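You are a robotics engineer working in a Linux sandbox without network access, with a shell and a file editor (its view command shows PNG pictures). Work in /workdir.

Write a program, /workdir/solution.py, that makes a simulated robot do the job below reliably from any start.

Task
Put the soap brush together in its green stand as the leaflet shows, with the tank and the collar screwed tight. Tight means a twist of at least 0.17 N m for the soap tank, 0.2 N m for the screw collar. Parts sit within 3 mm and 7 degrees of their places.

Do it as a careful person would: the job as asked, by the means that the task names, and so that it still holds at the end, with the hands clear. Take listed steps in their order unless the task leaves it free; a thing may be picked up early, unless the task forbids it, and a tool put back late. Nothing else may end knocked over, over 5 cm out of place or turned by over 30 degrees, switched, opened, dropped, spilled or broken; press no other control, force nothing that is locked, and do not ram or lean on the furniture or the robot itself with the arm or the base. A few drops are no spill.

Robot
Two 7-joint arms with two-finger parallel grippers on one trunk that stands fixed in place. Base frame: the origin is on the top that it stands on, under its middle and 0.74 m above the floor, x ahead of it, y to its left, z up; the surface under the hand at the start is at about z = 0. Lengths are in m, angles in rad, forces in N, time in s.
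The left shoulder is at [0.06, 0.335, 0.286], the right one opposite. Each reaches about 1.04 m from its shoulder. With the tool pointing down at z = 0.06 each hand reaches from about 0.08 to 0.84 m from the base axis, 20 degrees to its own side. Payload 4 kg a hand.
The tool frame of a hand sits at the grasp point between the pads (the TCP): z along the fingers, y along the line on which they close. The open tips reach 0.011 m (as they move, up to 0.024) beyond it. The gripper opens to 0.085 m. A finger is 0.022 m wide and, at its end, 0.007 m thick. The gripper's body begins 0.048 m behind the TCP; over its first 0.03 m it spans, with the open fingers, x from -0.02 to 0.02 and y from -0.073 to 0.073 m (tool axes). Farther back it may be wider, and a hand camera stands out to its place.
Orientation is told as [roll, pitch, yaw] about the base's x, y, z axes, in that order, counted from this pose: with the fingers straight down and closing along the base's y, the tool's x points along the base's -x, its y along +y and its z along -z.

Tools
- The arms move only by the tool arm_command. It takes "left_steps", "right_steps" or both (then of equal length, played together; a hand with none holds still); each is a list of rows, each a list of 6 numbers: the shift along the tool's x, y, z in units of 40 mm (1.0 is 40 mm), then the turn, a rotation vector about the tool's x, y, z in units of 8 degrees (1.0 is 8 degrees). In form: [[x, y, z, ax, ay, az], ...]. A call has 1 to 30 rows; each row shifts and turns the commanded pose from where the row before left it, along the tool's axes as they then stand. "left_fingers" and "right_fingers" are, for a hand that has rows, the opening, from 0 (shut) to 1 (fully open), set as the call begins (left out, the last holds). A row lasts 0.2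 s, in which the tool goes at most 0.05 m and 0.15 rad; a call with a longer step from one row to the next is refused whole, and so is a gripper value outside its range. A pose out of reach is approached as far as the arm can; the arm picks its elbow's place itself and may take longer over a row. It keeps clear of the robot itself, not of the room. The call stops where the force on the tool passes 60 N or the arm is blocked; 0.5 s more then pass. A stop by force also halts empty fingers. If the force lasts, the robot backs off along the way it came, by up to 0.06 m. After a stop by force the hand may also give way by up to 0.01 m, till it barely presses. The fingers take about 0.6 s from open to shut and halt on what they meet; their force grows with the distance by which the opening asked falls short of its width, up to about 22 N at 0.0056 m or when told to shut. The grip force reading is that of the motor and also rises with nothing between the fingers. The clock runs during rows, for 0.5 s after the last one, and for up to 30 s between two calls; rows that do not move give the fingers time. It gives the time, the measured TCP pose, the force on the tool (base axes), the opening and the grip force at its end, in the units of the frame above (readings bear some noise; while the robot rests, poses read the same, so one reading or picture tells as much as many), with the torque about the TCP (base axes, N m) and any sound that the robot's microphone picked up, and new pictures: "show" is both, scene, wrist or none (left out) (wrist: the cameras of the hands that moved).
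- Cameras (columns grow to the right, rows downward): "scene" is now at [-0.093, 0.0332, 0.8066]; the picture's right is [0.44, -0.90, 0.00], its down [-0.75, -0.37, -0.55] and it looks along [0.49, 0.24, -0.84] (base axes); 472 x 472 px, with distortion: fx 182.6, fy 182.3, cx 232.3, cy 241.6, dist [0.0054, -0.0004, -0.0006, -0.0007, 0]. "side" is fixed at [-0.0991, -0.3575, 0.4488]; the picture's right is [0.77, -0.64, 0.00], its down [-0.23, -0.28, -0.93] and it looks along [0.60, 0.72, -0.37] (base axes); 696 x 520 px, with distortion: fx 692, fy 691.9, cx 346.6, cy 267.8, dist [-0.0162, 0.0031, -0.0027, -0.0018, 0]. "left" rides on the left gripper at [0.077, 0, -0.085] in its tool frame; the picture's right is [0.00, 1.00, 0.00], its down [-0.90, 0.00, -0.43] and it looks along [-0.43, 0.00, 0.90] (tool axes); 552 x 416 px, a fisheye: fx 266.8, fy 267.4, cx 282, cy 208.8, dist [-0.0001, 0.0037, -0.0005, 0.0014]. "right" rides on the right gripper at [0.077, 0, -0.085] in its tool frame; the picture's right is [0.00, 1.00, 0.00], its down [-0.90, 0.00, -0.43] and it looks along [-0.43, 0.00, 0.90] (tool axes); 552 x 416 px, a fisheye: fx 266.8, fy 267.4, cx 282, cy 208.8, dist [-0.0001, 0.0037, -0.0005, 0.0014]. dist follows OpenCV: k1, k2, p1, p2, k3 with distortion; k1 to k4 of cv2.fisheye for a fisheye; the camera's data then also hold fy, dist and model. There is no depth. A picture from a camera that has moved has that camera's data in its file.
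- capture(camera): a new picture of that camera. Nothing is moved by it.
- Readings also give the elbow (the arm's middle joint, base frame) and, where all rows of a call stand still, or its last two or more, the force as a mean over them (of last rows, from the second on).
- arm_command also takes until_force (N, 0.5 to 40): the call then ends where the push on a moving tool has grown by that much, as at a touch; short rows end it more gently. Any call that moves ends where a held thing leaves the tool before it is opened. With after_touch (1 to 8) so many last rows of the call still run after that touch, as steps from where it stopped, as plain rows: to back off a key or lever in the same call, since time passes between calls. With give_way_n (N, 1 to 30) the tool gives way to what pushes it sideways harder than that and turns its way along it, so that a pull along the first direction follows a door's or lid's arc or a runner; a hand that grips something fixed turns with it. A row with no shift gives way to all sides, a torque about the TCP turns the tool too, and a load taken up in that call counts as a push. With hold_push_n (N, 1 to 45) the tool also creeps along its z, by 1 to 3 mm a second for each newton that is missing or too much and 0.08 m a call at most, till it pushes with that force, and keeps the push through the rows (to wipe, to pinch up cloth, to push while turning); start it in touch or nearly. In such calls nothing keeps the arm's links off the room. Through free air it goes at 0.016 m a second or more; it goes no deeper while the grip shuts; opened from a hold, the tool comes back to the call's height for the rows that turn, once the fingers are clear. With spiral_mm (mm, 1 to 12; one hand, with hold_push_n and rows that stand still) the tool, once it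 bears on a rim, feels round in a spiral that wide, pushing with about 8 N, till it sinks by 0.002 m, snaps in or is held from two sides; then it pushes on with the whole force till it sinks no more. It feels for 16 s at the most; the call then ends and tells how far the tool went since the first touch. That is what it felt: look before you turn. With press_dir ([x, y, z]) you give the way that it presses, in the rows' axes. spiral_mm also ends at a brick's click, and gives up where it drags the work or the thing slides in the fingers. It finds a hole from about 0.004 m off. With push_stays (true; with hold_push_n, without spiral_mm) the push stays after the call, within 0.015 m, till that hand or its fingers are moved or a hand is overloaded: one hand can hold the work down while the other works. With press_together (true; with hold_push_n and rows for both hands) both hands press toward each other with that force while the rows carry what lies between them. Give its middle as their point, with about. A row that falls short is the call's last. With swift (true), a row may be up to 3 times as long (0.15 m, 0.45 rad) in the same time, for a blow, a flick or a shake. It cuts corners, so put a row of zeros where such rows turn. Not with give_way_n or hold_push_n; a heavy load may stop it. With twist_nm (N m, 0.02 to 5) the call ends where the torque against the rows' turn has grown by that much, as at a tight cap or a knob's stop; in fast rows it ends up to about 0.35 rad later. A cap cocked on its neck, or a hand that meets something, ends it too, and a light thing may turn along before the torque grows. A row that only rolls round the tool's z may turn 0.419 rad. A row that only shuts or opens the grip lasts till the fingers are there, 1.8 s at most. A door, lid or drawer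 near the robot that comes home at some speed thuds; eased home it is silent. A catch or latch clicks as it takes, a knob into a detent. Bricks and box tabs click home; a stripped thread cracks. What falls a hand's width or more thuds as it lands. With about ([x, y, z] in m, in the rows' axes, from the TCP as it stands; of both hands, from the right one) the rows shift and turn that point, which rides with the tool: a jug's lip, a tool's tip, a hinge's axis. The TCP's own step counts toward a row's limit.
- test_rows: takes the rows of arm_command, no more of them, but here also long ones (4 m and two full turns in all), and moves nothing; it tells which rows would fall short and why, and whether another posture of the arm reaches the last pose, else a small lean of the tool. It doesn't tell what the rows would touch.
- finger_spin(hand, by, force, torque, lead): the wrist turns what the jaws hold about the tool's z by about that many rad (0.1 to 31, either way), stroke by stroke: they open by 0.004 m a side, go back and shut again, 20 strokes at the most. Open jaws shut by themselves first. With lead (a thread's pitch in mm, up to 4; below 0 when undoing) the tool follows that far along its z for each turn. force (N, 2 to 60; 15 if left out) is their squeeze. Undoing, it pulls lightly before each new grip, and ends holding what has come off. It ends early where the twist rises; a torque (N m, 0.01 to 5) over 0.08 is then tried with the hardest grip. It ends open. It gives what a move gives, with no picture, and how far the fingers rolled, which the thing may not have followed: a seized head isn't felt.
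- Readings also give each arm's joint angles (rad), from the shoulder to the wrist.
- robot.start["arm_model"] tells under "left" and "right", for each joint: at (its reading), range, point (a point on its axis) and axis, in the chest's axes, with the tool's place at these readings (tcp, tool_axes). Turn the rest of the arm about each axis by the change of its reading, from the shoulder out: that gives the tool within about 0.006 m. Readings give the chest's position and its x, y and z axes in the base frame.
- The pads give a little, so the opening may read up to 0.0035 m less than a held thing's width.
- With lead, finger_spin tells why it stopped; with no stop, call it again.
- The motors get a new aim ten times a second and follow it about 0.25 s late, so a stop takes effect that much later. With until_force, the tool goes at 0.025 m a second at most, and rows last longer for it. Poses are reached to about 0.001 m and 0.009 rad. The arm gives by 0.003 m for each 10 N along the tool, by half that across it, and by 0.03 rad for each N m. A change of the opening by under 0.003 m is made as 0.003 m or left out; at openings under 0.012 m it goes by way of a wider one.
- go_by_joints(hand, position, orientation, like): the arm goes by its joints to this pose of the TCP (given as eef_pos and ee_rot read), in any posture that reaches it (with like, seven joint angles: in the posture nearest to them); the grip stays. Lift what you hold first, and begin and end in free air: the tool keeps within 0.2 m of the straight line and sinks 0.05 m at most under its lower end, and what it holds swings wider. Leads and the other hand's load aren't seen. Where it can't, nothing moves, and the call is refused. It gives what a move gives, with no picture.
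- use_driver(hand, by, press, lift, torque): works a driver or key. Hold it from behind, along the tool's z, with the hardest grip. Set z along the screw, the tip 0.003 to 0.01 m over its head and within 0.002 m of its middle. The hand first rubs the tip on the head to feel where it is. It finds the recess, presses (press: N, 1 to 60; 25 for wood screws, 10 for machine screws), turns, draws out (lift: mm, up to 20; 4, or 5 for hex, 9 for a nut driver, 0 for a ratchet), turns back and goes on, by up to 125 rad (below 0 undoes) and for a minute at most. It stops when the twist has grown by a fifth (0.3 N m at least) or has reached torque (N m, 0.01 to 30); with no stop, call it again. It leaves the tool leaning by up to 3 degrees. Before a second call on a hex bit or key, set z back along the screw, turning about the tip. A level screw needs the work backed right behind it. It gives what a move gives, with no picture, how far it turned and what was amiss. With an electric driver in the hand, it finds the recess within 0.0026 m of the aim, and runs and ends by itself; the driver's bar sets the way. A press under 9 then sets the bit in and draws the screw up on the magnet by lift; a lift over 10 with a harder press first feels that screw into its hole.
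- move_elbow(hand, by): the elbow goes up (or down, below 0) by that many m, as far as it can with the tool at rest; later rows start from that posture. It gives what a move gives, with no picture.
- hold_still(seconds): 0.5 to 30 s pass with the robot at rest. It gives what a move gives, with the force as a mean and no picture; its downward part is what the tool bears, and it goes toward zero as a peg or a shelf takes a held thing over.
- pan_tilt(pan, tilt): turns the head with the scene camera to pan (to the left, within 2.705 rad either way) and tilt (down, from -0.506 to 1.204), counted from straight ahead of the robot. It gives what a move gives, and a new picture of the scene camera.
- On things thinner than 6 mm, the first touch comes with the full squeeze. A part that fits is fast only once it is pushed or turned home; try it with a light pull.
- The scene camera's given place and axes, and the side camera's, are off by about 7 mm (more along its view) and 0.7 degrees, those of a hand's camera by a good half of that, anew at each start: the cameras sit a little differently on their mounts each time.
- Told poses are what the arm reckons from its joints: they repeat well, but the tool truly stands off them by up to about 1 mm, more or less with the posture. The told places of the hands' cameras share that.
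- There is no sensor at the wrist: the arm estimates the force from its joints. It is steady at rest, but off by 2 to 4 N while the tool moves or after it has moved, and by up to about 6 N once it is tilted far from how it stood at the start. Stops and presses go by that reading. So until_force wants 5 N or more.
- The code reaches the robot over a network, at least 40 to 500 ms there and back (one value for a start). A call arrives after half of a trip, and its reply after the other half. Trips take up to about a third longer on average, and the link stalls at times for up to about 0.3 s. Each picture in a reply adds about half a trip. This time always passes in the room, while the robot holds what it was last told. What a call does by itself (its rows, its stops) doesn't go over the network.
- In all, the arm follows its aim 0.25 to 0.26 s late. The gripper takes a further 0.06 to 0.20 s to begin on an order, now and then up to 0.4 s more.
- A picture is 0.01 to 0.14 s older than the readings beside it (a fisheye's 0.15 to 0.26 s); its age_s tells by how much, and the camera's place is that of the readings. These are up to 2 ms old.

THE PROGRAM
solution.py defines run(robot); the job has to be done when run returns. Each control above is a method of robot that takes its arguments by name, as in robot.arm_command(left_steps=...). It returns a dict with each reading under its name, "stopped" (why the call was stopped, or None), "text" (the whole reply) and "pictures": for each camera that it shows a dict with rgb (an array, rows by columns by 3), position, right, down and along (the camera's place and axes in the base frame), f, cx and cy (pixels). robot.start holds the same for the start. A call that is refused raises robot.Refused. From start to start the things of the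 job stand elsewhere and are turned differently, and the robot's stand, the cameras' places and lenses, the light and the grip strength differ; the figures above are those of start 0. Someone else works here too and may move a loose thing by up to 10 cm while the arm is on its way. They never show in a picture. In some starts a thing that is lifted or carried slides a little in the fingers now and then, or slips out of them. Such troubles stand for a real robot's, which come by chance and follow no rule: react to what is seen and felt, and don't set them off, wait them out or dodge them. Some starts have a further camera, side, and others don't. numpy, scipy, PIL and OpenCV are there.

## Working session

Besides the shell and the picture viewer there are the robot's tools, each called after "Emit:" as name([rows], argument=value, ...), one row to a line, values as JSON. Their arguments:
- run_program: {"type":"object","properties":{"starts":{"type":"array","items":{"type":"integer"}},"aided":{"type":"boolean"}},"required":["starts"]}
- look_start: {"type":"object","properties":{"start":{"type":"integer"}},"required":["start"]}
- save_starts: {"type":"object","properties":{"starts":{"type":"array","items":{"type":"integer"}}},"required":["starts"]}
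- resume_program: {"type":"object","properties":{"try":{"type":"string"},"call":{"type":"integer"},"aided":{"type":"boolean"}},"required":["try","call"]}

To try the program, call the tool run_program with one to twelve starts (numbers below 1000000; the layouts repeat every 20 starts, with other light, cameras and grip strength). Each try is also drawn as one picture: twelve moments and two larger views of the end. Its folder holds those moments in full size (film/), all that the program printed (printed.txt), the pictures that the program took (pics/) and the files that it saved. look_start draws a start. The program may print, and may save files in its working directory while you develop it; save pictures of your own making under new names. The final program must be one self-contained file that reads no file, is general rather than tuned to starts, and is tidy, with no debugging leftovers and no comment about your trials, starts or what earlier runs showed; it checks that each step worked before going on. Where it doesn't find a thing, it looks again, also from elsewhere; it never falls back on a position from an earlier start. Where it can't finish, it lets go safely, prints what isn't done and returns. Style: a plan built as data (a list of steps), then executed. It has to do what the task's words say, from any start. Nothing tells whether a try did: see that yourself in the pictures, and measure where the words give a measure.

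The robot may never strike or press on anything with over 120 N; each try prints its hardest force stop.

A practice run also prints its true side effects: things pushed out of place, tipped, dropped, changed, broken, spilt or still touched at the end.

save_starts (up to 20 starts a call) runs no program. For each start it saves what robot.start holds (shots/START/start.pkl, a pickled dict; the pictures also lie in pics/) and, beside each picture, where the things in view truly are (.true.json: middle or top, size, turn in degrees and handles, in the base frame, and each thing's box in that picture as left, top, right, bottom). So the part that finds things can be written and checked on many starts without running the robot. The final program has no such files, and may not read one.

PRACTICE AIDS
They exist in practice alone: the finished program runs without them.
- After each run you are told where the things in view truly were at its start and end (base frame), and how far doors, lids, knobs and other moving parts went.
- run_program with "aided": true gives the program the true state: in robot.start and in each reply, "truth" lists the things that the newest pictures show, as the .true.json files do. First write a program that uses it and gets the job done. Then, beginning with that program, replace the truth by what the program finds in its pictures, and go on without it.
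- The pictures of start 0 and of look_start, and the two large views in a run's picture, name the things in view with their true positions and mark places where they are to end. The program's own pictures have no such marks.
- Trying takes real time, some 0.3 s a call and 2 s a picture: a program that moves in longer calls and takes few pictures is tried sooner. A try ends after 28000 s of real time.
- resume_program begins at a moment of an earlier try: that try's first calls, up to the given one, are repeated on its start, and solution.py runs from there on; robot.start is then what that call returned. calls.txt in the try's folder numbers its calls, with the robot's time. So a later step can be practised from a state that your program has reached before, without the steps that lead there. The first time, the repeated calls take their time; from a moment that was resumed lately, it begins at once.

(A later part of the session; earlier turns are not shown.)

Emit:
run_program(starts=[92,95,103,107,108,109,110,111,112,113,114,115], aided=true)

```text
start 92: the program ran to its end; ended at 685 s after 391 calls; force stops 0; side effects: none; picture: runs/038_start92/film.png
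truly, at the start (base frame, m): brush stand middle [0.244, 0.165, 0.011], turned 25.0 degrees; bristle head middle [0.316, 0.287, 0.019], turned 166.0 degrees; soap valve middle [0.248, 0.356, 0.013], turned 57.0 degrees; pump spring middle [0.383, 0.276, 0.013], turned 40.0 degrees; pump piston middle [0.429, 0.277, 0.014], turned -151.0 degrees; pump button middle [0.085, 0.22, 0.01], turned -93.0 degrees; soap tank middle [0.331, 0.041, 0.026], turned 174.0 degrees; screw collar middle [0.359, -0.033, 0.007], turned -17.0 degrees; caddy divider middle [0.278, -0.093, 0.081], turned 0.0 degrees; plate hoop middle [0.278, -0.123, 0.052], turned -90.0 degrees; plate hoop middle [0.278, -0.153, 0.052], turned -90.0 degrees; leaflet middle [0.578, 0.226, 0.133], turned -92.0 degrees; plate hoop middle [0.278, -0.183, 0.052], turned -90.0 degrees; pesto dip middle [0.484, 0.575, 0.024], turned -90.0 degrees; olive slice middle [0.361, 0.61, 0.021], turned -90.0 degrees; garlic dip middle [0.444, 0.645, 0.024], turned -90.0 degrees
truly, at the end (base frame, m): brush stand middle [0.244, 0.165, 0.011], turned 25.0 degrees; bristle head middle [0.244, 0.167, 0.025], turned 151.0 degrees; soap valve middle [0.243, 0.167, 0.047], turned 38.0 degrees; pump spring middle [0.243, 0.167, 0.063], turned 44.0 degrees; pump piston middle [0.243, 0.167, 0.08], turned -161.0 degrees; pump button middle [0.243, 0.167, 0.096], turned -113.0 degrees; soap tank middle [0.244, 0.167, 0.06], turned 176.0 degrees; screw collar middle [0.244, 0.167, 0.086], turned -13.0 degrees; olive slice middle [0.361, 0.61, 0.021], turned -90.0 degrees; salami slice middle [0.279, 0.61, 0.021], turned -90.0 degrees; drainer base middle [0.323, -0.475, 0.016], turned -90.0 degrees; garlic dip middle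 [0.444, 0.645, 0.024], turned -90.0 degrees; serving board middle [0.379, 0.61, 0.005], turned -90.0 degrees; plate hoop middle [0.278, -0.273, 0.052], turned -90.0 degrees; pesto dip middle [0.484, 0.575, 0.024], turned -90.0 degrees; leaflet middle [0.587, -0.475, 0.133], turned -90.0 degrees
56 Setback: the fingers did not close on the soap valve.
391 The brush is put together and screwed tight.
391 t=685 wall=1192

start 95: the program ran to its end; ended at 468 s after 279 calls; force stops 0; side effects: none; picture: runs/038_start95/film.png
truly, at the start (base frame, m): brush stand middle [0.337, -0.042, 0.011], turned -22.0 degrees; bristle head middle [0.296, 0.29, 0.019], turned 111.0 degrees; soap valve middle [0.454, 0.18, 0.013], turned -134.0 degrees; pump spring middle [0.508, 0.182, 0.013], turned 73.0 degrees; pump piston middle [0.288, 0.21, 0.014], turned -166.0 degrees; pump button middle [0.364, 0.168, 0.01], turned 179.0 degrees; soap tank middle [0.367, 0.102, 0.026], turned -18.0 degrees; screw collar middle [0.238, 0.057, 0.007], turned -11.0 degrees; caddy divider middle [0.328, -0.193, 0.081], turned 0.0 degrees; pesto dip middle [0.534, 0.475, 0.024], turned -90.0 degrees; plate hoop middle [0.328, -0.223, 0.052], turned -90.0 degrees; garlic dip middle [0.494, 0.545, 0.024], turned -90.0 degrees; olive slice middle [0.411, 0.51, 0.021], turned -90.0 degrees; plate hoop middle [0.328, -0.253, 0.052], turned -90.0 degrees; serving board middle [0.429, 0.51, 0.005], turned -90.0 degrees; plate hoop middle [0.328, -0.283, 0.052], turned -90.0 degrees
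truly, at the end (base frame, m): brush stand middle [0.337, -0.043, 0.011], turned -22.0 degrees; bristle head middle [0.338, -0.043, 0.025], turned 97.0 degrees; soap valve middle [0.338, -0.044, 0.047], turned -136.0 degrees; pump spring middle [0.339, -0.044, 0.063], turned 71.0 degrees; pump piston middle [0.338, -0.043, 0.08], turned 168.0 degrees; pump button middle [0.338, -0.043, 0.096], turned 163.0 degrees; soap tank middle [0.338, -0.043, 0.06], turned -33.0 degrees; screw collar middle [0.338, -0.043, 0.086], turned -39.0 degrees; plate hoop middle [0.328, -0.373, 0.052], turned -90.0 degrees; plate hoop middle [0.328, -0.343, 0.052], turned -90.0 degrees; plate hoop middle [0.328, -0.313, 0.052], turned -90.0 degrees; plate hoop middle [0.328, -0.283, 0.052], turned -90.0 degrees; salami slice middle [0.329, 0.51, 0.021], turned -90.0 degrees; drainer base middle [0.373, -0.575, 0.016], turned -90.0 degrees; olive slice middle [0.411, 0.51, 0.021], turned -90.0 degrees; plate hoop middle [0.328, -0.253, 0.052], turned -90.0 degrees
279 The brush is put together and screwed tight.
279 t=468 wall=813

start 103: the program ran to its end; ended at 797 s after 418 calls; force stops 0; side effects: none; picture: runs/038_start103/film.png
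truly, at the start (base frame, m): brush stand middle [0.364, 0.137, 0.011], turned 129.0 degrees; bristle head middle [0.482, 0.302, 0.019], turned 69.0 degrees; soap valve middle [0.367, 0.303, 0.013], turned -83.0 degrees; pump spring middle [0.269, 0.08, 0.013], turned -114.0 degrees; pump piston middle [0.243, 0.189, 0.014], turned -60.0 degrees; pump button middle [0.443, -0.129, 0.01], turned -62.0 degrees; soap tank middle [0.271, 0.006, 0.026], turned 73.0 degrees; screw collar middle [0.492, 0.195, 0.007], turned 78.0 degrees; olive slice middle [0.411, 0.51, 0.021], turned -90.0 degrees; garlic dip middle [0.494, 0.545, 0.024], turned -90.0 degrees; caddy divider middle [0.328, -0.193, 0.081], turned 0.0 degrees; salami slice middle [0.329, 0.51, 0.021], turned -90.0 degrees; serving board middle [0.429, 0.51, 0.005], turned -90.0 degrees; pesto dip middle [0.534, 0.475, 0.024], turned -90.0 degrees; plate hoop middle [0.328, -0.223, 0.052], turned -90.0 degrees; leaflet middle [0.637, 0.11, 0.133], turned -90.0 degrees
truly, at the end (base frame, m): brush stand middle [0.369, 0.136, 0.011], turned 126.0 degrees; bristle head middle [0.37, 0.136, 0.025], turned 31.0 degrees; soap valve middle [0.371, 0.136, 0.047], turned -122.0 degrees; pump spring middle [0.371, 0.136, 0.063], turned -106.0 degrees; pump piston middle [0.37, 0.136, 0.08], turned -84.0 degrees; pump button middle [0.371, 0.136, 0.096], turned -39.0 degrees; soap tank middle [0.37, 0.136, 0.06], turned 64.0 degrees; screw collar middle [0.37, 0.136, 0.086], turned 53.0 degrees; plate hoop middle [0.328, -0.373, 0.052], turned -90.0 degrees; plate hoop middle [0.328, -0.343, 0.052], turned -90.0 degrees; plate hoop middle [0.328, -0.313, 0.052], turned -90.0 degrees; plate hoop middle [0.328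, -0.283, 0.052], turned -90.0 degrees; salami slice middle [0.329, 0.51, 0.021], turned -90.0 degrees; drainer base middle [0.373, -0.575, 0.016], turned -90.0 degrees; olive slice middle [0.411, 0.51, 0.021], turned -90.0 degrees; plate hoop middle [0.328, -0.253, 0.052], turned -90.0 degrees
152 Setback: the soap tank binds before it is down.
213 Setback: the pump button is not where it stood.
268 Setback: the left hand fell short of its aim (stopped in row 5 (left hand): the held thing left the tool; the commanded pose is now the measured one).
418 The brush is put together and screwed tight.
418 t=796 wall=1213

start 107: the program ran to its end; ended at 1382 s after 710 calls; force stops 0; side effects: none; picture: runs/038_start107/film.png
truly, at the start (base frame, m): brush stand middle [0.151, 0.018, 0.011], turned -176.0 degrees; bristle head middle [0.362, 0.094, 0.019], turned 46.0 degrees; soap valve middle [0.322, 0.285, 0.013], turned -150.0 degrees; pump spring middle [0.448, 0.138, 0.013], turned -73.0 degrees; pump piston middle [0.36, 0.258, 0.014], turned -84.0 degrees; pump button middle [0.277, -0.026, 0.01], turned 101.0 degrees; soap tank middle [0.416, -0.012, 0.026], turned -8.0 degrees; screw collar middle [0.368, 0.187, 0.007], turned -66.0 degrees; caddy divider middle [0.328, -0.193, 0.081], turned 0.0 degrees; garlic dip middle [0.494, 0.545, 0.024], turned -90.0 degrees; plate hoop middle [0.328, -0.223, 0.052], turned -90.0 degrees; pesto dip middle [0.534, 0.475, 0.024], turned -90.0 degrees; leaflet middle [0.599, 0.064, 0.133], turned -84.0 degrees; olive slice middle [0.411, 0.51, 0.021], turned -90.0 degrees; plate hoop middle [0.328, -0.253, 0.052], turned -90.0 degrees; serving board middle [0.429, 0.51, 0.005], turned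 -90.0 degrees
truly, at the end (base frame, m): brush stand middle [0.151, 0.018, 0.011], turned -176.0 degrees; bristle head middle [0.151, 0.018, 0.025], turned 16.0 degrees; soap valve middle [0.151, 0.018, 0.047], turned 151.0 degrees; pump spring middle [0.151, 0.019, 0.063], turned -118.0 degrees; pump piston middle [0.151, 0.018, 0.08], turned -161.0 degrees; pump button middle [0.277, -0.026, 0.01], turned 101.0 degrees; soap tank middle [0.379, 0.071, 0.026], turned -45.0 degrees; screw collar middle [0.368, 0.187, 0.007], turned -66.0 degrees; plate hoop middle [0.328, -0.373, 0.052], turned -90.0 degrees; plate hoop middle [0.328, -0.343, 0.052], turned -90.0 degrees; plate hoop middle [0.328, -0.313, 0.052], turned -90.0 degrees; plate hoop middle [0.328, -0.283, 0.052], turned -90.0 degrees; salami slice middle [0.329, 0.51, 0.021], turned -90.0 degrees; drainer base middle [0.373, -0.575, 0.016], turned -90.0 degrees; olive slice middle [0.411, 0.51, 0.021], turned -90.0 degrees; long rail middle [0.226, -0.41, 0.005], turned -90.0 degrees
52 Setback: the left hand fell short of its aim (stopped in row 7 (left hand): the held thing left the tool; the commanded pose is now the measured one).
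133 Setback: the fingers did not close on the pump piston.
190 Setback: the pump piston is not seen in its place.
237 Setback: the left hand fell short of its aim (stopped in row 8 (left hand): the held thing left the tool; the commanded pose is now the measured one).
293 Setback: the fingers met something on their way to the soap tank.
353 Setback: the fingers met something on their way to the soap tank.
412 Setback: the fingers met something on their way to the soap tank.
464 Setback: the fingers met something on their way to the soap tank.
522 Setback: the left hand fell short of its aim (stopped in row 12 (left hand): the held thing left the tool; the commanded pose is now the measured one).
533 Setback: the soap tank is not where it was set down.
614 Setback: the left hand fell short of its aim (stopped in row 2 (left hand): the held thing left the tool; the commanded pose is now the measured one).
705 Setback: the soap tank does not stay upright.
710 Not done: fit the soap tank, screw the soap tank, fit the pump button, fit the screw collar, screw the screw collar.
710 t=1382 wall=1330

start 108: the program ran to its end; ended at 413 s after 205 calls; force stops 0; side effects: none; picture: runs/038_start108/film.png
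truly, at the start (base frame, m): brush stand middle [0.163, 0.209, 0.011], turned -77.0 degrees; bristle head middle [0.371, 0.43, 0.019], turned -171.0 degrees; soap valve middle [0.364, 0.199, 0.013], turned 85.0 degrees; pump spring middle [0.467, 0.287, 0.013], turned 158.0 degrees; pump piston middle [0.433, 0.375, 0.014], turned 70.0 degrees; pump button middle [0.19, 0.106, 0.01], turned -101.0 degrees; soap tank middle [0.326, 0.063, 0.026], turned 82.0 degrees; screw collar middle [0.443, 0.142, 0.007], turned 162.0 degrees; pesto dip middle [0.534, 0.575, 0.024], turned -90.0 degrees; garlic dip middle [0.494, 0.645, 0.024], turned -90.0 degrees; caddy divider middle [0.328, -0.093, 0.081], turned 0.0 degrees; olive slice middle [0.411, 0.61, 0.021], turned -90.0 degrees; serving board middle [0.429, 0.61, 0.005], turned -90.0 degrees; plate hoop middle [0.328, -0.123, 0.052], turned -90.0 degrees; salami slice middle [0.329, 0.61, 0.021], turned -90.0 degrees; plate hoop middle [0.328, -0.153, 0.052], turned -90.0 degrees
truly, at the end (base frame, m): brush stand middle [0.163, 0.209, 0.011], turned -77.0 degrees; bristle head middle [0.163, 0.213, 0.028], turned -77.0 degrees; soap valve middle [0.364, 0.199, 0.013], turned 85.0 degrees; pump spring middle [0.467, 0.287, 0.013], turned 158.0 degrees; pump piston middle [0.433, 0.375, 0.014], turned 70.0 degrees; pump button middle [0.19, 0.106, 0.01], turned -101.0 degrees; soap tank middle [0.326, 0.063, 0.026], turned 82.0 degrees; screw collar middle [0.443, 0.142, 0.007], turned 162.0 degrees; salami slice middle [0.329, 0.61, 0.021], turned -90.0 degrees; olive slice middle [0.411, 0.61, 0.021], turned -90.0 degrees; drainer base middle [0.373, -0.475, 0.016], turned -90.0 degrees; plate hoop middle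 [0.328, -0.273, 0.052], turned -90.0 degrees; serving board middle [0.429, 0.61, 0.005], turned -90.0 degrees; garlic dip middle [0.494, 0.645, 0.024], turned -90.0 degrees; plate hoop middle [0.328, -0.243, 0.052], turned -90.0 degrees; pesto dip middle [0.534, 0.575, 0.024], turned -90.0 degrees
38 Setback: the bristle head is not where it stood.
108 Setback: the right arm was stopped (right hand): the held thing left the tool; the commanded pose is now the measured one.
141 Setback: the stand is nowhere to be seen.
172 Setback: the stand is nowhere to be seen.
203 Setback: the stand is nowhere to be seen.
205 Not done: fit the bristle head, fit the soap valve, fit the pump spring, fit the pump piston, fit the soap tank, screw the soap tank, fit the pump button, fit the screw collar, screw the screw collar.
205 t=413 wall=426

start 109: the program ran to its end; ended at 1196 s after 589 calls; force stops 0; side effects: none; picture: runs/038_start109/film.png
truly, at the start (base frame, m): brush stand middle [0.414, 0.328, 0.011], turned -69.0 degrees; bristle head middle [0.395, 0.111, 0.019], turned -11.0 degrees; soap valve middle [0.404, 0.04, 0.013], turned -152.0 degrees; pump spring middle [0.146, 0.204, 0.013], turned 0.0 degrees; pump piston middle [0.203, 0.141, 0.014], turned -123.0 degrees; pump button middle [0.405, 0.192, 0.01], turned -43.0 degrees; soap tank middle [0.276, -0.021, 0.026], turned -45.0 degrees; screw collar middle [0.315, 0.117, 0.007], turned 80.0 degrees; caddy divider middle [0.328, -0.143, 0.081], turned 0.0 degrees; olive slice middle [0.411, 0.56, 0.021], turned -90.0 degrees; garlic dip middle [0.494, 0.595, 0.024], turned -90.0 degrees; plate hoop middle [0.328, -0.173, 0.052], turned -90.0 degrees; serving board middle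 [0.429, 0.56, 0.005], turned -90.0 degrees; pesto dip middle [0.534, 0.525, 0.024], turned -90.0 degrees; leaflet middle [0.619, 0.11, 0.133], turned -91.0 degrees; salami slice middle [0.329, 0.56, 0.021], turned -90.0 degrees
truly, at the end (base frame, m): brush stand middle [0.414, 0.329, 0.011], turned -69.0 degrees; bristle head middle [0.414, 0.33, 0.025], turned -175.0 degrees; soap valve middle [0.415, 0.33, 0.047], turned -25.0 degrees; pump spring middle [0.415, 0.331, 0.063], turned -32.0 degrees; pump piston middle [0.414, 0.331, 0.08], turned -140.0 degrees; pump button middle [0.414, 0.331, 0.096], turned -30.0 degrees; soap tank middle [0.414, 0.33, 0.06], turned 14.0 degrees; screw collar middle [0.414, 0.33, 0.086], turned 98.0 degrees; plate hoop middle [0.328, -0.323, 0.052], turned -90.0 degrees; salami slice middle [0.329, 0.56, 0.021], turned -90.0 degrees; plate hoop middle [0.328, -0.293, 0.052], turned -90.0 degrees; drainer base middle [0.373, -0.525, 0.016], turned -90.0 degrees; olive slice middle [0.411, 0.56, 0.021], turned -90.0 degrees; plate hoop middle [0.328, -0.263, 0.052], turned -90.0 degrees; garlic dip middle [0.494, 0.595, 0.024], turned -90.0 degrees; serving board middle [0.429, 0.56, 0.005], turned -90.0 degrees
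36 Setback: the left hand fell short of its aim (stopped in row 9 (left hand): the held thing left the tool; the commanded pose is now the measured one).
47 Setback: the bristle head is not where it was set down.
122 Setback: the left arm was stopped (left hand): the held thing left the tool; the commanded pose is now the measured one.
165 Setback: the bristle head is not where it stood.
269 Setback: the left hand fell short of its aim (stopped in row 15 (left hand): the held thing left the tool; the commanded pose is now the measured one).
589 The brush is put together and screwed tight.
589 t=1196 wall=1531

start 110: the program ran to its end; ended at 493 s after 272 calls; force stops 0; side effects: none; picture: runs/038_start110/film.png
truly, at the start (base frame, m): brush stand middle [0.13, 0.03, 0.011], turned -154.0 degrees; bristle head middle [0.416, 0.122, 0.019], turned -32.0 degrees; soap valve middle [0.456, 0.221, 0.013], turned 148.0 degrees; pump spring middle [0.476, 0.071, 0.013], turned -177.0 degrees; pump piston middle [0.355, -0.059, 0.014], turned 76.0 degrees; pump button middle [0.428, -0.018, 0.01], turned -179.0 degrees; soap tank middle [0.273, -0.045, 0.026], turned 156.0 degrees; screw collar middle [0.247, 0.115, 0.007], turned -80.0 degrees; caddy divider middle [0.328, -0.193, 0.081], turned 0.0 degrees; plate hoop middle [0.328, -0.223, 0.052], turned -90.0 degrees; plate hoop middle [0.328, -0.253, 0.052], turned -90.0 degrees; plate hoop middle [0.328, -0.283, 0.052], turned -90.0 degrees; plate hoop middle [0.328, -0.313, 0.052], turned -90.0 degrees; plate hoop middle [0.328, -0.343, 0.052], turned -90.0 degrees; short rail middle [0.458, -0.285, 0.005], turned -90.0 degrees; hoop holder middle [0.328, -0.283, 0.026],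 turned -90.0 degrees
truly, at the end (base frame, m): brush stand middle [0.13, 0.03, 0.011], turned -154.0 degrees; bristle head middle [0.128, 0.031, 0.025], turned -67.0 degrees; soap valve middle [0.128, 0.031, 0.047], turned 87.0 degrees; pump spring middle [0.127, 0.031, 0.063], turned 135.0 degrees; pump piston middle [0.128, 0.031, 0.08], turned 50.0 degrees; pump button middle [0.128, 0.031, 0.096], turned 146.0 degrees; soap tank middle [0.128, 0.031, 0.06], turned 137.0 degrees; screw collar middle [0.128, 0.031, 0.086], turned -123.0 degrees; plate hoop middle [0.328, -0.373, 0.052], turned -90.0 degrees; plate hoop middle [0.328, -0.343, 0.052], turned -90.0 degrees; plate hoop middle [0.328, -0.313, 0.052], turned -90.0 degrees; plate hoop middle [0.328, -0.283, 0.052], turned -90.0 degrees; salami slice middle [0.329, 0.51, 0.021], turned -90.0 degrees; drainer base middle [0.373, -0.575, 0.016], turned -90.0 degrees; olive slice middle [0.411, 0.51, 0.021], turned -90.0 degrees; plate hoop middle [0.328, -0.253, 0.052], turned -90.0 degrees
272 The brush is put together and screwed tight.
272 t=493 wall=847

start 111: the program ran to its end; ended at 714 s after 347 calls; force stops 0; side effects: none; picture: runs/038_start111/film.png
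truly, at the start (base frame, m): brush stand middle [0.186, 0.262, 0.011], turned -2.0 degrees; bristle head middle [0.352, 0.142, 0.019], turned 164.0 degrees; soap valve middle [0.324, 0.269, 0.013], turned -87.0 degrees; pump spring middle [0.505, 0.047, 0.013], turned 150.0 degrees; pump piston middle [0.394, 0.067, 0.014], turned -107.0 degrees; pump button middle [0.273, -0.024, 0.01], turned -122.0 degrees; soap tank middle [0.18, 0.042, 0.026], turned 142.0 degrees; screw collar middle [0.463, 0.238, 0.007], turned -36.0 degrees; garlic dip middle [0.494, 0.545, 0.024], turned -90.0 degrees; olive slice middle [0.411, 0.51, 0.021], turned -90.0 degrees; pesto dip middle [0.534, 0.475, 0.024], turned -90.0 degrees; serving board middle [0.429, 0.51, 0.005], turned -90.0 degrees; salami slice middle [0.329, 0.51, 0.021], turned -90.0 degrees; caddy divider middle [0.328, -0.193, 0.081], turned 0.0 degrees; plate hoop middle [0.328, -0.223, 0.052], turned -90.0 degrees; leaflet middle [0.637, 0.11, 0.133], turned -90.0 degrees
truly, at the end (base frame, m): brush stand middle [0.186, 0.262, 0.011], turned -2.0 degrees; bristle head middle [0.187, 0.263, 0.025], turned -166.0 degrees; soap valve middle [0.187, 0.264, 0.047], turned -77.0 degrees; pump spring middle [0.187, 0.264, 0.063], turned 175.0 degrees; pump piston middle [0.187, 0.264, 0.08], turned -78.0 degrees; pump button middle [0.187, 0.264, 0.096], turned -93.0 degrees; soap tank middle [0.187, 0.263, 0.06], turned 141.0 degrees; screw collar middle [0.187, 0.263, 0.086], turned -24.0 degrees; plate hoop middle [0.328, -0.373, 0.052], turned -90.0 degrees; plate hoop middle [0.328, -0.343, 0.052], turned -90.0 degrees; plate hoop middle [0.328, -0.313, 0.052], turned -90.0 degrees; plate hoop middle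 [0.328, -0.283, 0.052], turned -90.0 degrees; salami slice middle [0.329, 0.51, 0.021], turned -90.0 degrees; drainer base middle [0.373, -0.575, 0.016], turned -90.0 degrees; olive slice middle [0.411, 0.51, 0.021], turned -90.0 degrees; plate hoop middle [0.328, -0.253, 0.052], turned -90.0 degrees
347 The brush is put together and screwed tight.
347 t=714 wall=1263

start 112: the program ran to its end; ended at 610 s after 324 calls; force stops 0; side effects: none; picture: runs/038_start112/film.png
truly, at the start (base frame, m): brush stand middle [0.244, 0.165, 0.011], turned 25.0 degrees; bristle head middle [0.316, 0.287, 0.019], turned 166.0 degrees; soap valve middle [0.248, 0.356, 0.013], turned 57.0 degrees; pump spring middle [0.383, 0.276, 0.013], turned 40.0 degrees; pump piston middle [0.429, 0.277, 0.014], turned -151.0 degrees; pump button middle [0.085, 0.22, 0.01], turned -93.0 degrees; soap tank middle [0.331, 0.041, 0.026], turned 174.0 degrees; screw collar middle [0.359, -0.033, 0.007], turned -17.0 degrees; caddy divider middle [0.278, -0.093, 0.081], turned 0.0 degrees; pesto dip middle [0.484, 0.575, 0.024], turned -90.0 degrees; garlic dip middle [0.444, 0.645, 0.024], turned -90.0 degrees; plate hoop middle [0.278, -0.123, 0.052], turned -90.0 degrees; olive slice middle [0.361, 0.61, 0.021], turned -90.0 degrees; serving board middle [0.379, 0.61, 0.005], turned -90.0 degrees; plate hoop middle [0.278, -0.153, 0.052], turned -90.0 degrees; plate hoop middle [0.278, -0.183, 0.052], turned -90.0 degrees
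truly, at the end (base frame, m): brush stand middle [0.244, 0.166, 0.011], turned 25.0 degrees; bristle head middle [0.244, 0.167, 0.025], turned 162.0 degrees; soap valve middle [0.244, 0.167, 0.047], turned 52.0 degrees; pump spring middle [0.243, 0.166, 0.063], turned 50.0 degrees; pump piston middle [0.244, 0.167, 0.08], turned -152.0 degrees; pump button middle [0.245, 0.167, 0.096], turned -107.0 degrees; soap tank middle [0.244, 0.167, 0.06], turned -174.0 degrees; screw collar middle [0.244, 0.167, 0.086], turned -13.0 degrees; olive slice middle [0.361, 0.61, 0.021], turned -90.0 degrees; salami slice middle [0.279, 0.61, 0.021], turned -90.0 degrees; drainer base middle [0.323, -0.475, 0.016], turned -90.0 degrees; garlic dip middle [0.444, 0.645, 0.024], turned -90.0 degrees; serving board middle [0.379, 0.61, 0.005], turned -90.0 degrees; plate hoop middle [0.278, -0.273, 0.052], turned -90.0 degrees; pesto dip middle [0.484, 0.575, 0.024], turned -90.0 degrees; leaflet middle [0.587, -0.475, 0.133], turned -90.0 degrees
324 The brush is put together and screwed tight.
324 t=610 wall=1039

start 113: the program ran to its end; ended at 735 s after 407 calls; force stops 0; side effects: none; picture: runs/038_start113/film.png
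truly, at the start (base frame, m): brush stand middle [0.465, 0.295, 0.011], turned -95.0 degrees; bristle head middle [0.36, 0.255, 0.019], turned 49.0 degrees; soap valve middle [0.284, 0.233, 0.013], turned 62.0 degrees; pump spring middle [0.34, 0.066, 0.013], turned -41.0 degrees; pump piston middle [0.223, -0.031, 0.014], turned -30.0 degrees; pump button middle [0.369, -0.049, 0.01], turned 137.0 degrees; soap tank middle [0.255, 0.122, 0.026], turned 71.0 degrees; screw collar middle [0.343, 0.136, 0.007], turned 90.0 degrees; garlic dip middle [0.494, 0.545, 0.024], turned -90.0 degrees; olive slice middle [0.411, 0.51, 0.021], turned -90.0 degrees; pesto dip middle [0.534, 0.475, 0.024], turned -90.0 degrees; serving board middle [0.429, 0.51, 0.005], turned -90.0 degrees; salami slice middle [0.329, 0.51, 0.021], turned -90.0 degrees; caddy divider middle [0.328, -0.193, 0.081], turned 0.0 degrees; leaflet middle [0.637, 0.11, 0.133], turned -90.0 degrees; plate hoop middle [0.328, -0.223, 0.052], turned -90.0 degrees
truly, at the end (base frame, m): brush stand middle [0.466, 0.295, 0.011], turned -95.0 degrees; bristle head middle [0.467, 0.296, 0.025], turned -60.0 degrees; soap valve middle [0.467, 0.296, 0.047], turned 86.0 degrees; pump spring middle [0.467, 0.296, 0.063], turned -18.0 degrees; pump piston middle [0.467, 0.296, 0.08], turned 25.0 degrees; pump button middle [0.467, 0.296, 0.096], turned -173.0 degrees; soap tank middle [0.467, 0.296, 0.06], turned 99.0 degrees; screw collar middle [0.467, 0.296, 0.086], turned 106.0 degrees; plate hoop middle [0.328, -0.373, 0.052], turned -90.0 degrees; plate hoop middle [0.328, -0.343, 0.052], turned -90.0 degrees; plate hoop middle [0.328, -0.313, 0.052], turned -90.0 degrees; plate hoop middle [0.328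, -0.283, 0.052], turned -90.0 degrees; salami slice middle [0.329, 0.51, 0.021], turned -90.0 degrees; drainer base middle [0.373, -0.575, 0.016], turned -90.0 degrees; olive slice middle [0.411, 0.51, 0.021], turned -90.0 degrees; plate hoop middle [0.328, -0.253, 0.052], turned -90.0 degrees
34 Setback: the left hand fell short of its aim (stopped in row 2 (left hand): the held thing left the tool; the commanded pose is now the measured one).
45 Setback: the bristle head is not where it was set down.
262 Setback: the left hand fell short of its aim (stopped in row 4 (left hand): the held thing left the tool; the commanded pose is now the measured one).
407 The brush is put together and screwed tight.
407 t=735 wall=1039

start 114: the program ran to its end; ended at 410 s after 231 calls; force stops 0; side effects: none; picture: runs/038_start114/film.png
truly, at the start (base frame, m): brush stand middle [0.217, 0.182, 0.011], turned -4.0 degrees; bristle head middle [0.231, 0.081, 0.019], turned -161.0 degrees; soap valve middle [0.443, 0.158, 0.013], turned -15.0 degrees; pump spring middle [0.299, 0.255, 0.013], turned 177.0 degrees; pump piston middle [0.337, -0.033, 0.014], turned -105.0 degrees; pump button middle [0.3, 0.203, 0.01], turned 115.0 degrees; soap tank middle [0.402, 0.092, 0.026], turned -11.0 degrees; screw collar middle [0.216, -0.107, 0.007], turned 157.0 degrees; pesto dip middle [0.484, 0.475, 0.024], turned -90.0 degrees; garlic dip middle [0.444, 0.545, 0.024], turned -90.0 degrees; olive slice middle [0.361, 0.51, 0.021], turned -90.0 degrees; serving board middle [0.379, 0.51, 0.005], turned -90.0 degrees; caddy divider middle [0.278, -0.193, 0.081], turned 0.0 degrees; salami slice middle [0.279, 0.51, 0.021], turned -90.0 degrees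; leaflet middle [0.574, 0.126, 0.133], turned -90.0 degrees; plate hoop middle [0.278, -0.223, 0.052], turned -90.0 degrees
truly, at the end (base frame, m): brush stand middle [0.217, 0.182, 0.011], turned -4.0 degrees; bristle head middle [0.349, 0.099, 0.019], turned 180.0 degrees; soap valve middle [0.349, 0.098, 0.041], turned -23.0 degrees; pump spring middle [0.349, 0.098, 0.057], turned 137.0 degrees; pump piston middle [0.349, 0.099, 0.074], turned -99.0 degrees; pump button middle [0.3, 0.203, 0.01], turned 115.0 degrees; soap tank middle [0.349, 0.099, 0.06], turned -19.0 degrees; screw collar middle [0.216, -0.107, 0.007], turned 157.0 degrees; plate hoop middle [0.278, -0.373, 0.052], turned -90.0 degrees; plate hoop middle [0.278, -0.343, 0.052], turned -90.0 degrees; plate hoop middle [0.278, -0.313, 0.052], turned -90.0 degrees; plate hoop middle [0.278, -0.283, 0.052], turned -90.0 degrees; drainer base middle [0.323, -0.575, 0.016], turned -90.0 degrees; garlic dip middle [0.444, 0.545, 0.024], turned -90.0 degrees; olive slice middle [0.361, 0.51, 0.021], turned -90.0 degrees; salami slice middle [0.279, 0.51, 0.021], turned -90.0 degrees
118 Setback: the soap tank does not go down into its seat.
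131 Setback: the soap tank is not where it was set down.
167 Setback: the stand is nowhere to be seen.
199 Setback: the stand is nowhere to be seen.
229 Setback: the stand is nowhere to be seen.
231 Not done: fit the soap tank, screw the soap tank, fit the pump button, fit the screw collar, screw the screw collar.
231 t=410 wall=486

start 115: the program ran to its end; ended at 659 s after 363 calls; force stops 0; side effects: none; picture: runs/038_start115/film.png
truly, at the start (base frame, m): brush stand middle [0.337, -0.042, 0.011], turned -22.0 degrees; bristle head middle [0.296, 0.29, 0.019], turned 111.0 degrees; soap valve middle [0.454, 0.18, 0.013], turned -134.0 degrees; pump spring middle [0.508, 0.182, 0.013], turned 73.0 degrees; pump piston middle [0.288, 0.21, 0.014], turned -166.0 degrees; pump button middle [0.364, 0.168, 0.01], turned 179.0 degrees; soap tank middle [0.367, 0.102, 0.026], turned -18.0 degrees; screw collar middle [0.238, 0.057, 0.007], turned -11.0 degrees; caddy divider middle [0.328, -0.193, 0.081], turned 0.0 degrees; pesto dip middle [0.534, 0.475, 0.024], turned -90.0 degrees; plate hoop middle [0.328, -0.223, 0.052], turned -90.0 degrees; olive slice middle [0.411, 0.51, 0.021], turned -90.0 degrees; garlic dip middle [0.494, 0.545, 0.024], turned -90.0 degrees; serving board middle [0.429, 0.51, 0.005], turned -90.0 degrees; plate hoop middle [0.328, -0.253, 0.052], turned -90.0 degrees; salami slice middle [0.329, 0.51, 0.021], turned -90.0 degrees
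truly, at the end (base frame, m): brush stand middle [0.338, -0.042, 0.011], turned -22.0 degrees; bristle head middle [0.339, -0.042, 0.025], turned 93.0 degrees; soap valve middle [0.34, -0.041, 0.047], turned -143.0 degrees; pump spring middle [0.34, -0.041, 0.063], turned 38.0 degrees; pump piston middle [0.339, -0.041, 0.08], turned 164.0 degrees; pump button middle [0.34, -0.041, 0.096], turned 162.0 degrees; soap tank middle [0.339, -0.042, 0.06], turned -32.0 degrees; screw collar middle [0.339, -0.042, 0.086], turned -39.0 degrees; plate hoop middle [0.328, -0.373, 0.052], turned -90.0 degrees; plate hoop middle [0.328, -0.343, 0.052], turned -90.0 degrees; plate hoop middle [0.328, -0.313, 0.052], turned -90.0 degrees; plate hoop middle [0.328, -0.283, 0.052], turned -90.0 degrees; salami slice middle [0.329, 0.51, 0.021], turned -90.0 degrees; drainer base middle [0.373, -0.575, 0.016], turned -90.0 degrees; olive slice middle [0.411, 0.51, 0.021], turned -90.0 degrees; long rail middle [0.226, -0.41, 0.005], turned -90.0 degrees
60 Setback: the right hand fell short of its aim (stopped in row 2 (right hand): the held thing left the tool; the commanded pose is now the measured one).
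363 The brush is put together and screwed tight.
363 t=659 wall=993
```

```bash
cd /workdir && cut -c1-260 runs/038_start114/log.txt | sed -n 1,75p
```

```text
== find 
1 t1 arm l 1  469.3 415.3 319.8 r 0.0 -0.002 -0.001 F -0.6 0.0 0.3 Tz -0.27 w 0.0851 0.0 q3 0.644   stand(217,182,11,-4,0) head(231,81,19,-161,0) valve(443,158,13,-15,0) spring(299,255,13,177,0) piston(337,-33,14,-105,0) button(300,203,10,115,0) tank(402,92,26
2 t4 go_ l 0  330.4 359.9 320.2 r 0.002 -0.002 -1.241 F 1.3 1.5 0.1 Tz -0.09 w 0.0851 0.1 q3 0.016   
3 PIC left find  wall 7 
4 t7 go_ l 0  363.9 488.7 335.5 r 0.0 -0.002 -1.49 F 0.2 2.5 -2.1 Tz -0.05 w 0.0851 0.1 q3 0.026   
5 t10 go_ l 0  329.6 640.5 339.8 r 0.0 -0.003 -1.737 F -0.1 1.4 -1.1 Tz -0.11 w 0.0851 0.1 q3 0.016   
6 PIC left find  wall 14 
7 t12 go_ r 0  249.8 50.2 300.0 r 0.001 0.002 -0.241 F -1.7 -0.3 -0.5 Tz 0.09 w 0.0851 0.0 q3 -0.059   
8 PIC right find  wall 18 
9 t17 go_ r 0  329.9 100.3 299.4 r 0.0 0.002 -1.571 F -1.8 -2.0 -0.8 Tz -0.04 w 0.0851 0.0 q3 -0.019   
10 PIC right find  wall 24 
11 t20 go_ r 0  549.9 -120.5 349.8 r 0.002 0.002 -3.141 F -2.3 0.4 -1.2 Tz 0.03 w 0.0851 0.0 q3 0.007   
12 PIC right find  wall 30 
13 t25 go_ r 0  320.3 -49.4 299.7 r 0.0 0.0 2.243 F -0.8 -1.3 0.2 Tz 0.12 w 0.0851 0.0 q3 0.023   
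14 PIC right find  wall 36 
15 t27 go_ r 0  401.6 -276.0 322.3 r -0.002 0.0 1.992 F -1.2 -1.4 -1.6 Tz 0.03 w 0.0851 0.2 q3 0.058   
16 t30 go_ r 0  329.8 -480.2 340.2 r -0.002 -0.005 1.742 F -0.6 -2.6 -1.9 Tz 0.07 w 0.0851 0.1 q3 0.36   
17 PIC right find  wall 42 
18 t32 go_ l 0  448.5 517.0 431.5 r -0.019 0.037 -2.517 F 1.3 1.9 -0.6 Tz -0.07 w 0.0851 0.0 q3 0.003   
19 t34 go_ l 0  550.4 359.3 419.6 r -0.005 -0.002 3.14 F 0.6 0.6 -1.9 Tz 0.06 w 0.0851 0.1 q3 -0.005   
20 t35 go_ l 0  549.9 359.6 350.1 r -0.003 -0.002 3.142 F 0.6 2.0 -0.1 Tz -0.09 w 0.0851 0.0 q3 -0.01   
21 PIC left find  wall 49 
22 t38 go_ l 0  417.5 75.5 419.1 r -0.031 -0.087 2.93 F 0.6 1.5 -1.3 Tz -0.17 w 0.0851 0.0 q3 -0.049   
23 t39 go_ l 0  550.9 100.6 349.6 r 0.0 -0.005 -3.14 F -0.6 2.0 -1.1 Tz 0.02 w 0.0851 0.0 q3 0.021   
24 PIC left find  wall 54 
25 t42 go_ l 0  447.8 125.4 338.8 r 0.004 -0.002 2.358 F -0.4 -0.7 -0.2 Tz -0.13 w 0.0851 0.0 q3 -0.01   
26 t45 go_ l 0  329.8 170.1 299.9 r -0.002 0.001 1.571 F -0.1 0.3 -0.6 Tz 0.23 w 0.0851 0.1 q3 -0.068   
27 PIC left find  wall 61 
  # sight stand[0.3 0.5 0. ] head[-0.5  0.9  0. ] tank[0.  0.2 0. ] button[ 0.1 -0.1  0.2] collar[-0.6  0.2  0. ] valve[ 0.2  0.7 -0.7] spring[ 0.1 -0.7  0. ] piston[-0.9  0.3 -0.2]
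  # choose_grasp ('right', 0.015, 0.0, 1.05, 1.05)
== pick bristle head
28 t54 go_ l 0  418.9 387.8 321.6 r 0.005 0.001 3.056 F 0.1 2.4 -0.5 Tz -0.16 w 0.0851 0.0 q3 -0.023   
29 t57 go_ l 0  330.4 640.1 339.8 r 0.002 0.005 -1.744 F 0.3 1.2 1.2 Tz 0.02 w 0.0851 0.0 q3 0.003   
30 t58 arm r 2 fingers=0.934 329.9 -479.8 340.1 r 0.0 -0.004 1.742 F -0.6 -2.6 -2.0 Tz 0.08 w 0.0791 0.2 q3 0.36   
31 t61 go_ r 0  417.0 -203.6 317.2 r 0.026 0.012 2.969 F -2.4 -0.2 -3.1 Tz -0.02 w 0.0791 0.0 q3 0.148   
32 t64 go_ r 0  229.6 82.4 279.6 r 0.004 -0.002 -2.096 F -1.9 -0.7 -0.2 Tz 0.04 w 0.0791 0.0 q3 -0.042   
33 t66 go_ r 0  230.3 81.8 118.2 r 0.002 -0.002 -2.098 F -0.7 -0.2 -0.4 Tz 0.12 w 0.0791 0.0 q3 -0.014   
34 PIC right pick bristle head wall 91 
  # check_loose [-0.  -0.2  0. ]
35 t67 arm r 3 fingers=0.934 231.2 80.4 70.3 r 0.002 -0.003 -2.1 F -1.5 -0.6 -1.0 Tz -0.02 w 0.0791 0.0 q3 -0.016   
36 PIC right pick bristle head wall 95 
  # check_loose [0.1 0.  0. ]
37 t69 arm r 2 force=8 fingers=0.793 231.0 80.9 41.3 r 0.002 -0.003 -2.098 F -2.5 -1.1 0.0 Tz 0.02 w 0.0672 0.0 q3 -0.016   
38 t71 arm r 2 fingers=0 231.0 80.9 41.7 r 0.0 -0.002 -2.098 F -2.2 -1.1 0.1 Tz 0.03 w 0.0541 20.4 q3 -0.016   
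39 t72 arm r 2  231.3 80.6 117.2 r 0.0 -0.002 -2.1 F -1.2 -0.8 -3.3 Tz 0.0 w 0.0541 20.0 q3 -0.002   head(231,81,94,-161,0)
== insert bristle head
40 t73 arm r 4  196.7 147.2 92.8 r 0.002 -0.003 -2.098 F -2.0 -1.4 -1.1 Tz 0.12 w 0.0541 20.4 q3 -0.002   head(197,147,70,-161,0)
41 PIC right insert bristle head wall 103 head(197,148,71,-161,0)
  # misfit 1.0
  # fit_stacked stand [ 0.6 -0.1  0. ] 0.67 0.91
42 t74 arm r 2  217.9 181.5 75.1 r 0.0 -0.002 -2.098 F -1.5 0.0 -1.4 Tz -0.05 w 0.0541 19.6 q3 -0.003   head(218,182,52,-161,0)
43 t78 arm r 13 force=6 217.7 182.0 47.9 r 0.0 -0.002 -2.098 F -2.8 -0.1 -1.1 Tz 0.09 w 0.0541 19.3 q3 -0.005 STOP in row 13 (right hand): force  head(218,182,25,-161,0)
== release 
44 t79 arm r 2 fingers=0.825 217.7 182.0 47.8 r 0.0 -0.002 -2.098 F -2.8 0.0 -1.6 Tz 0.06 w 0.0704 0.1 q3 -0.005   
45 t80 arm r 3  217.4 181.7 132.9 r 0.0 -0.002 -2.098 F -1.1 -0.9 -1.0 Tz 0.08 w 0.0704 0.1 q3 -0.012   
46 PIC right release  wall 112 
  # fit_stacked bristle head [-0.2 -0.5  0. ] 0.82 0.91
  # fit_stacked bristle head [-0.2 -0.5  0. ] 0.82 0.91
  # choose_grasp ('right', 0.016, 0.0, 3.14, 3.4)
== pick soap valve
47 t82 arm r 2 fingers=0.469 217.4 181.8 133.1 r 0.0 -0.002 -2.098 F -0.8 -1.1 -0.9 Tz 0.08 w 0.0396 0.0 q3 -0.012   
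48 t90 go_ r 0  443.2 158.4 108.9 r 0.0 0.0 -0.003 F -1.9 -1.2 -1.5 Tz 0.06 w 0.0396 0.1 q3 0.009   
49 PIC right pick soap valve wall 121 
  # check_loose [ 0.4  0.1 -0.7]
50 t91 arm r 3 fingers=0.469 442.7 157.7 60.2 r 0.0 0.0 -0.003 F -2.3 -1.4 0.4 Tz 0.1 w 0.0396 0.0 q3 0.033   
51 PIC right pick soap valve wall 123 
  # check_loose [ 0.4 -0.  -0.7]
52 t94 arm r 2 force=8 fingers=0.328 443.2 157.7 35.1 r 0.0 0.0 -0.003 F -0.8 -0.7 0.0 Tz 0.12 w 0.0276 0.0 q3 0.026   
53 t95 arm r 2 fingers=0 443.2 157.8 35.2 r 0.0 0.0 -0.003 F -1.0 -0.6 -0.2 Tz 0.14 w 0.014 19.4 q3 0.026   
54 t96 arm r 2  443.1 157.9 111.0 r 0.0 0.0 -0.003 F -1.9 -1.3 -2.2 Tz 0.13 w 0.014 19.5 q3 0.01   valve(443,158,89,-15,0)
== insert soap valve
55 t98 arm r 9  256.5 191.4 110.0 r 0.002 0.001 0.262 F -0.1 1.0 -1.7 Tz 0.03 w 0.014 19.7 q3 -0.033   valve(256,191,87,0,0)
56 PIC right insert soap valve wall 133 
  # misfit 1.0
  # fit_stacked bristle head [0.  0.9 0. ] 0.87 0.93
```

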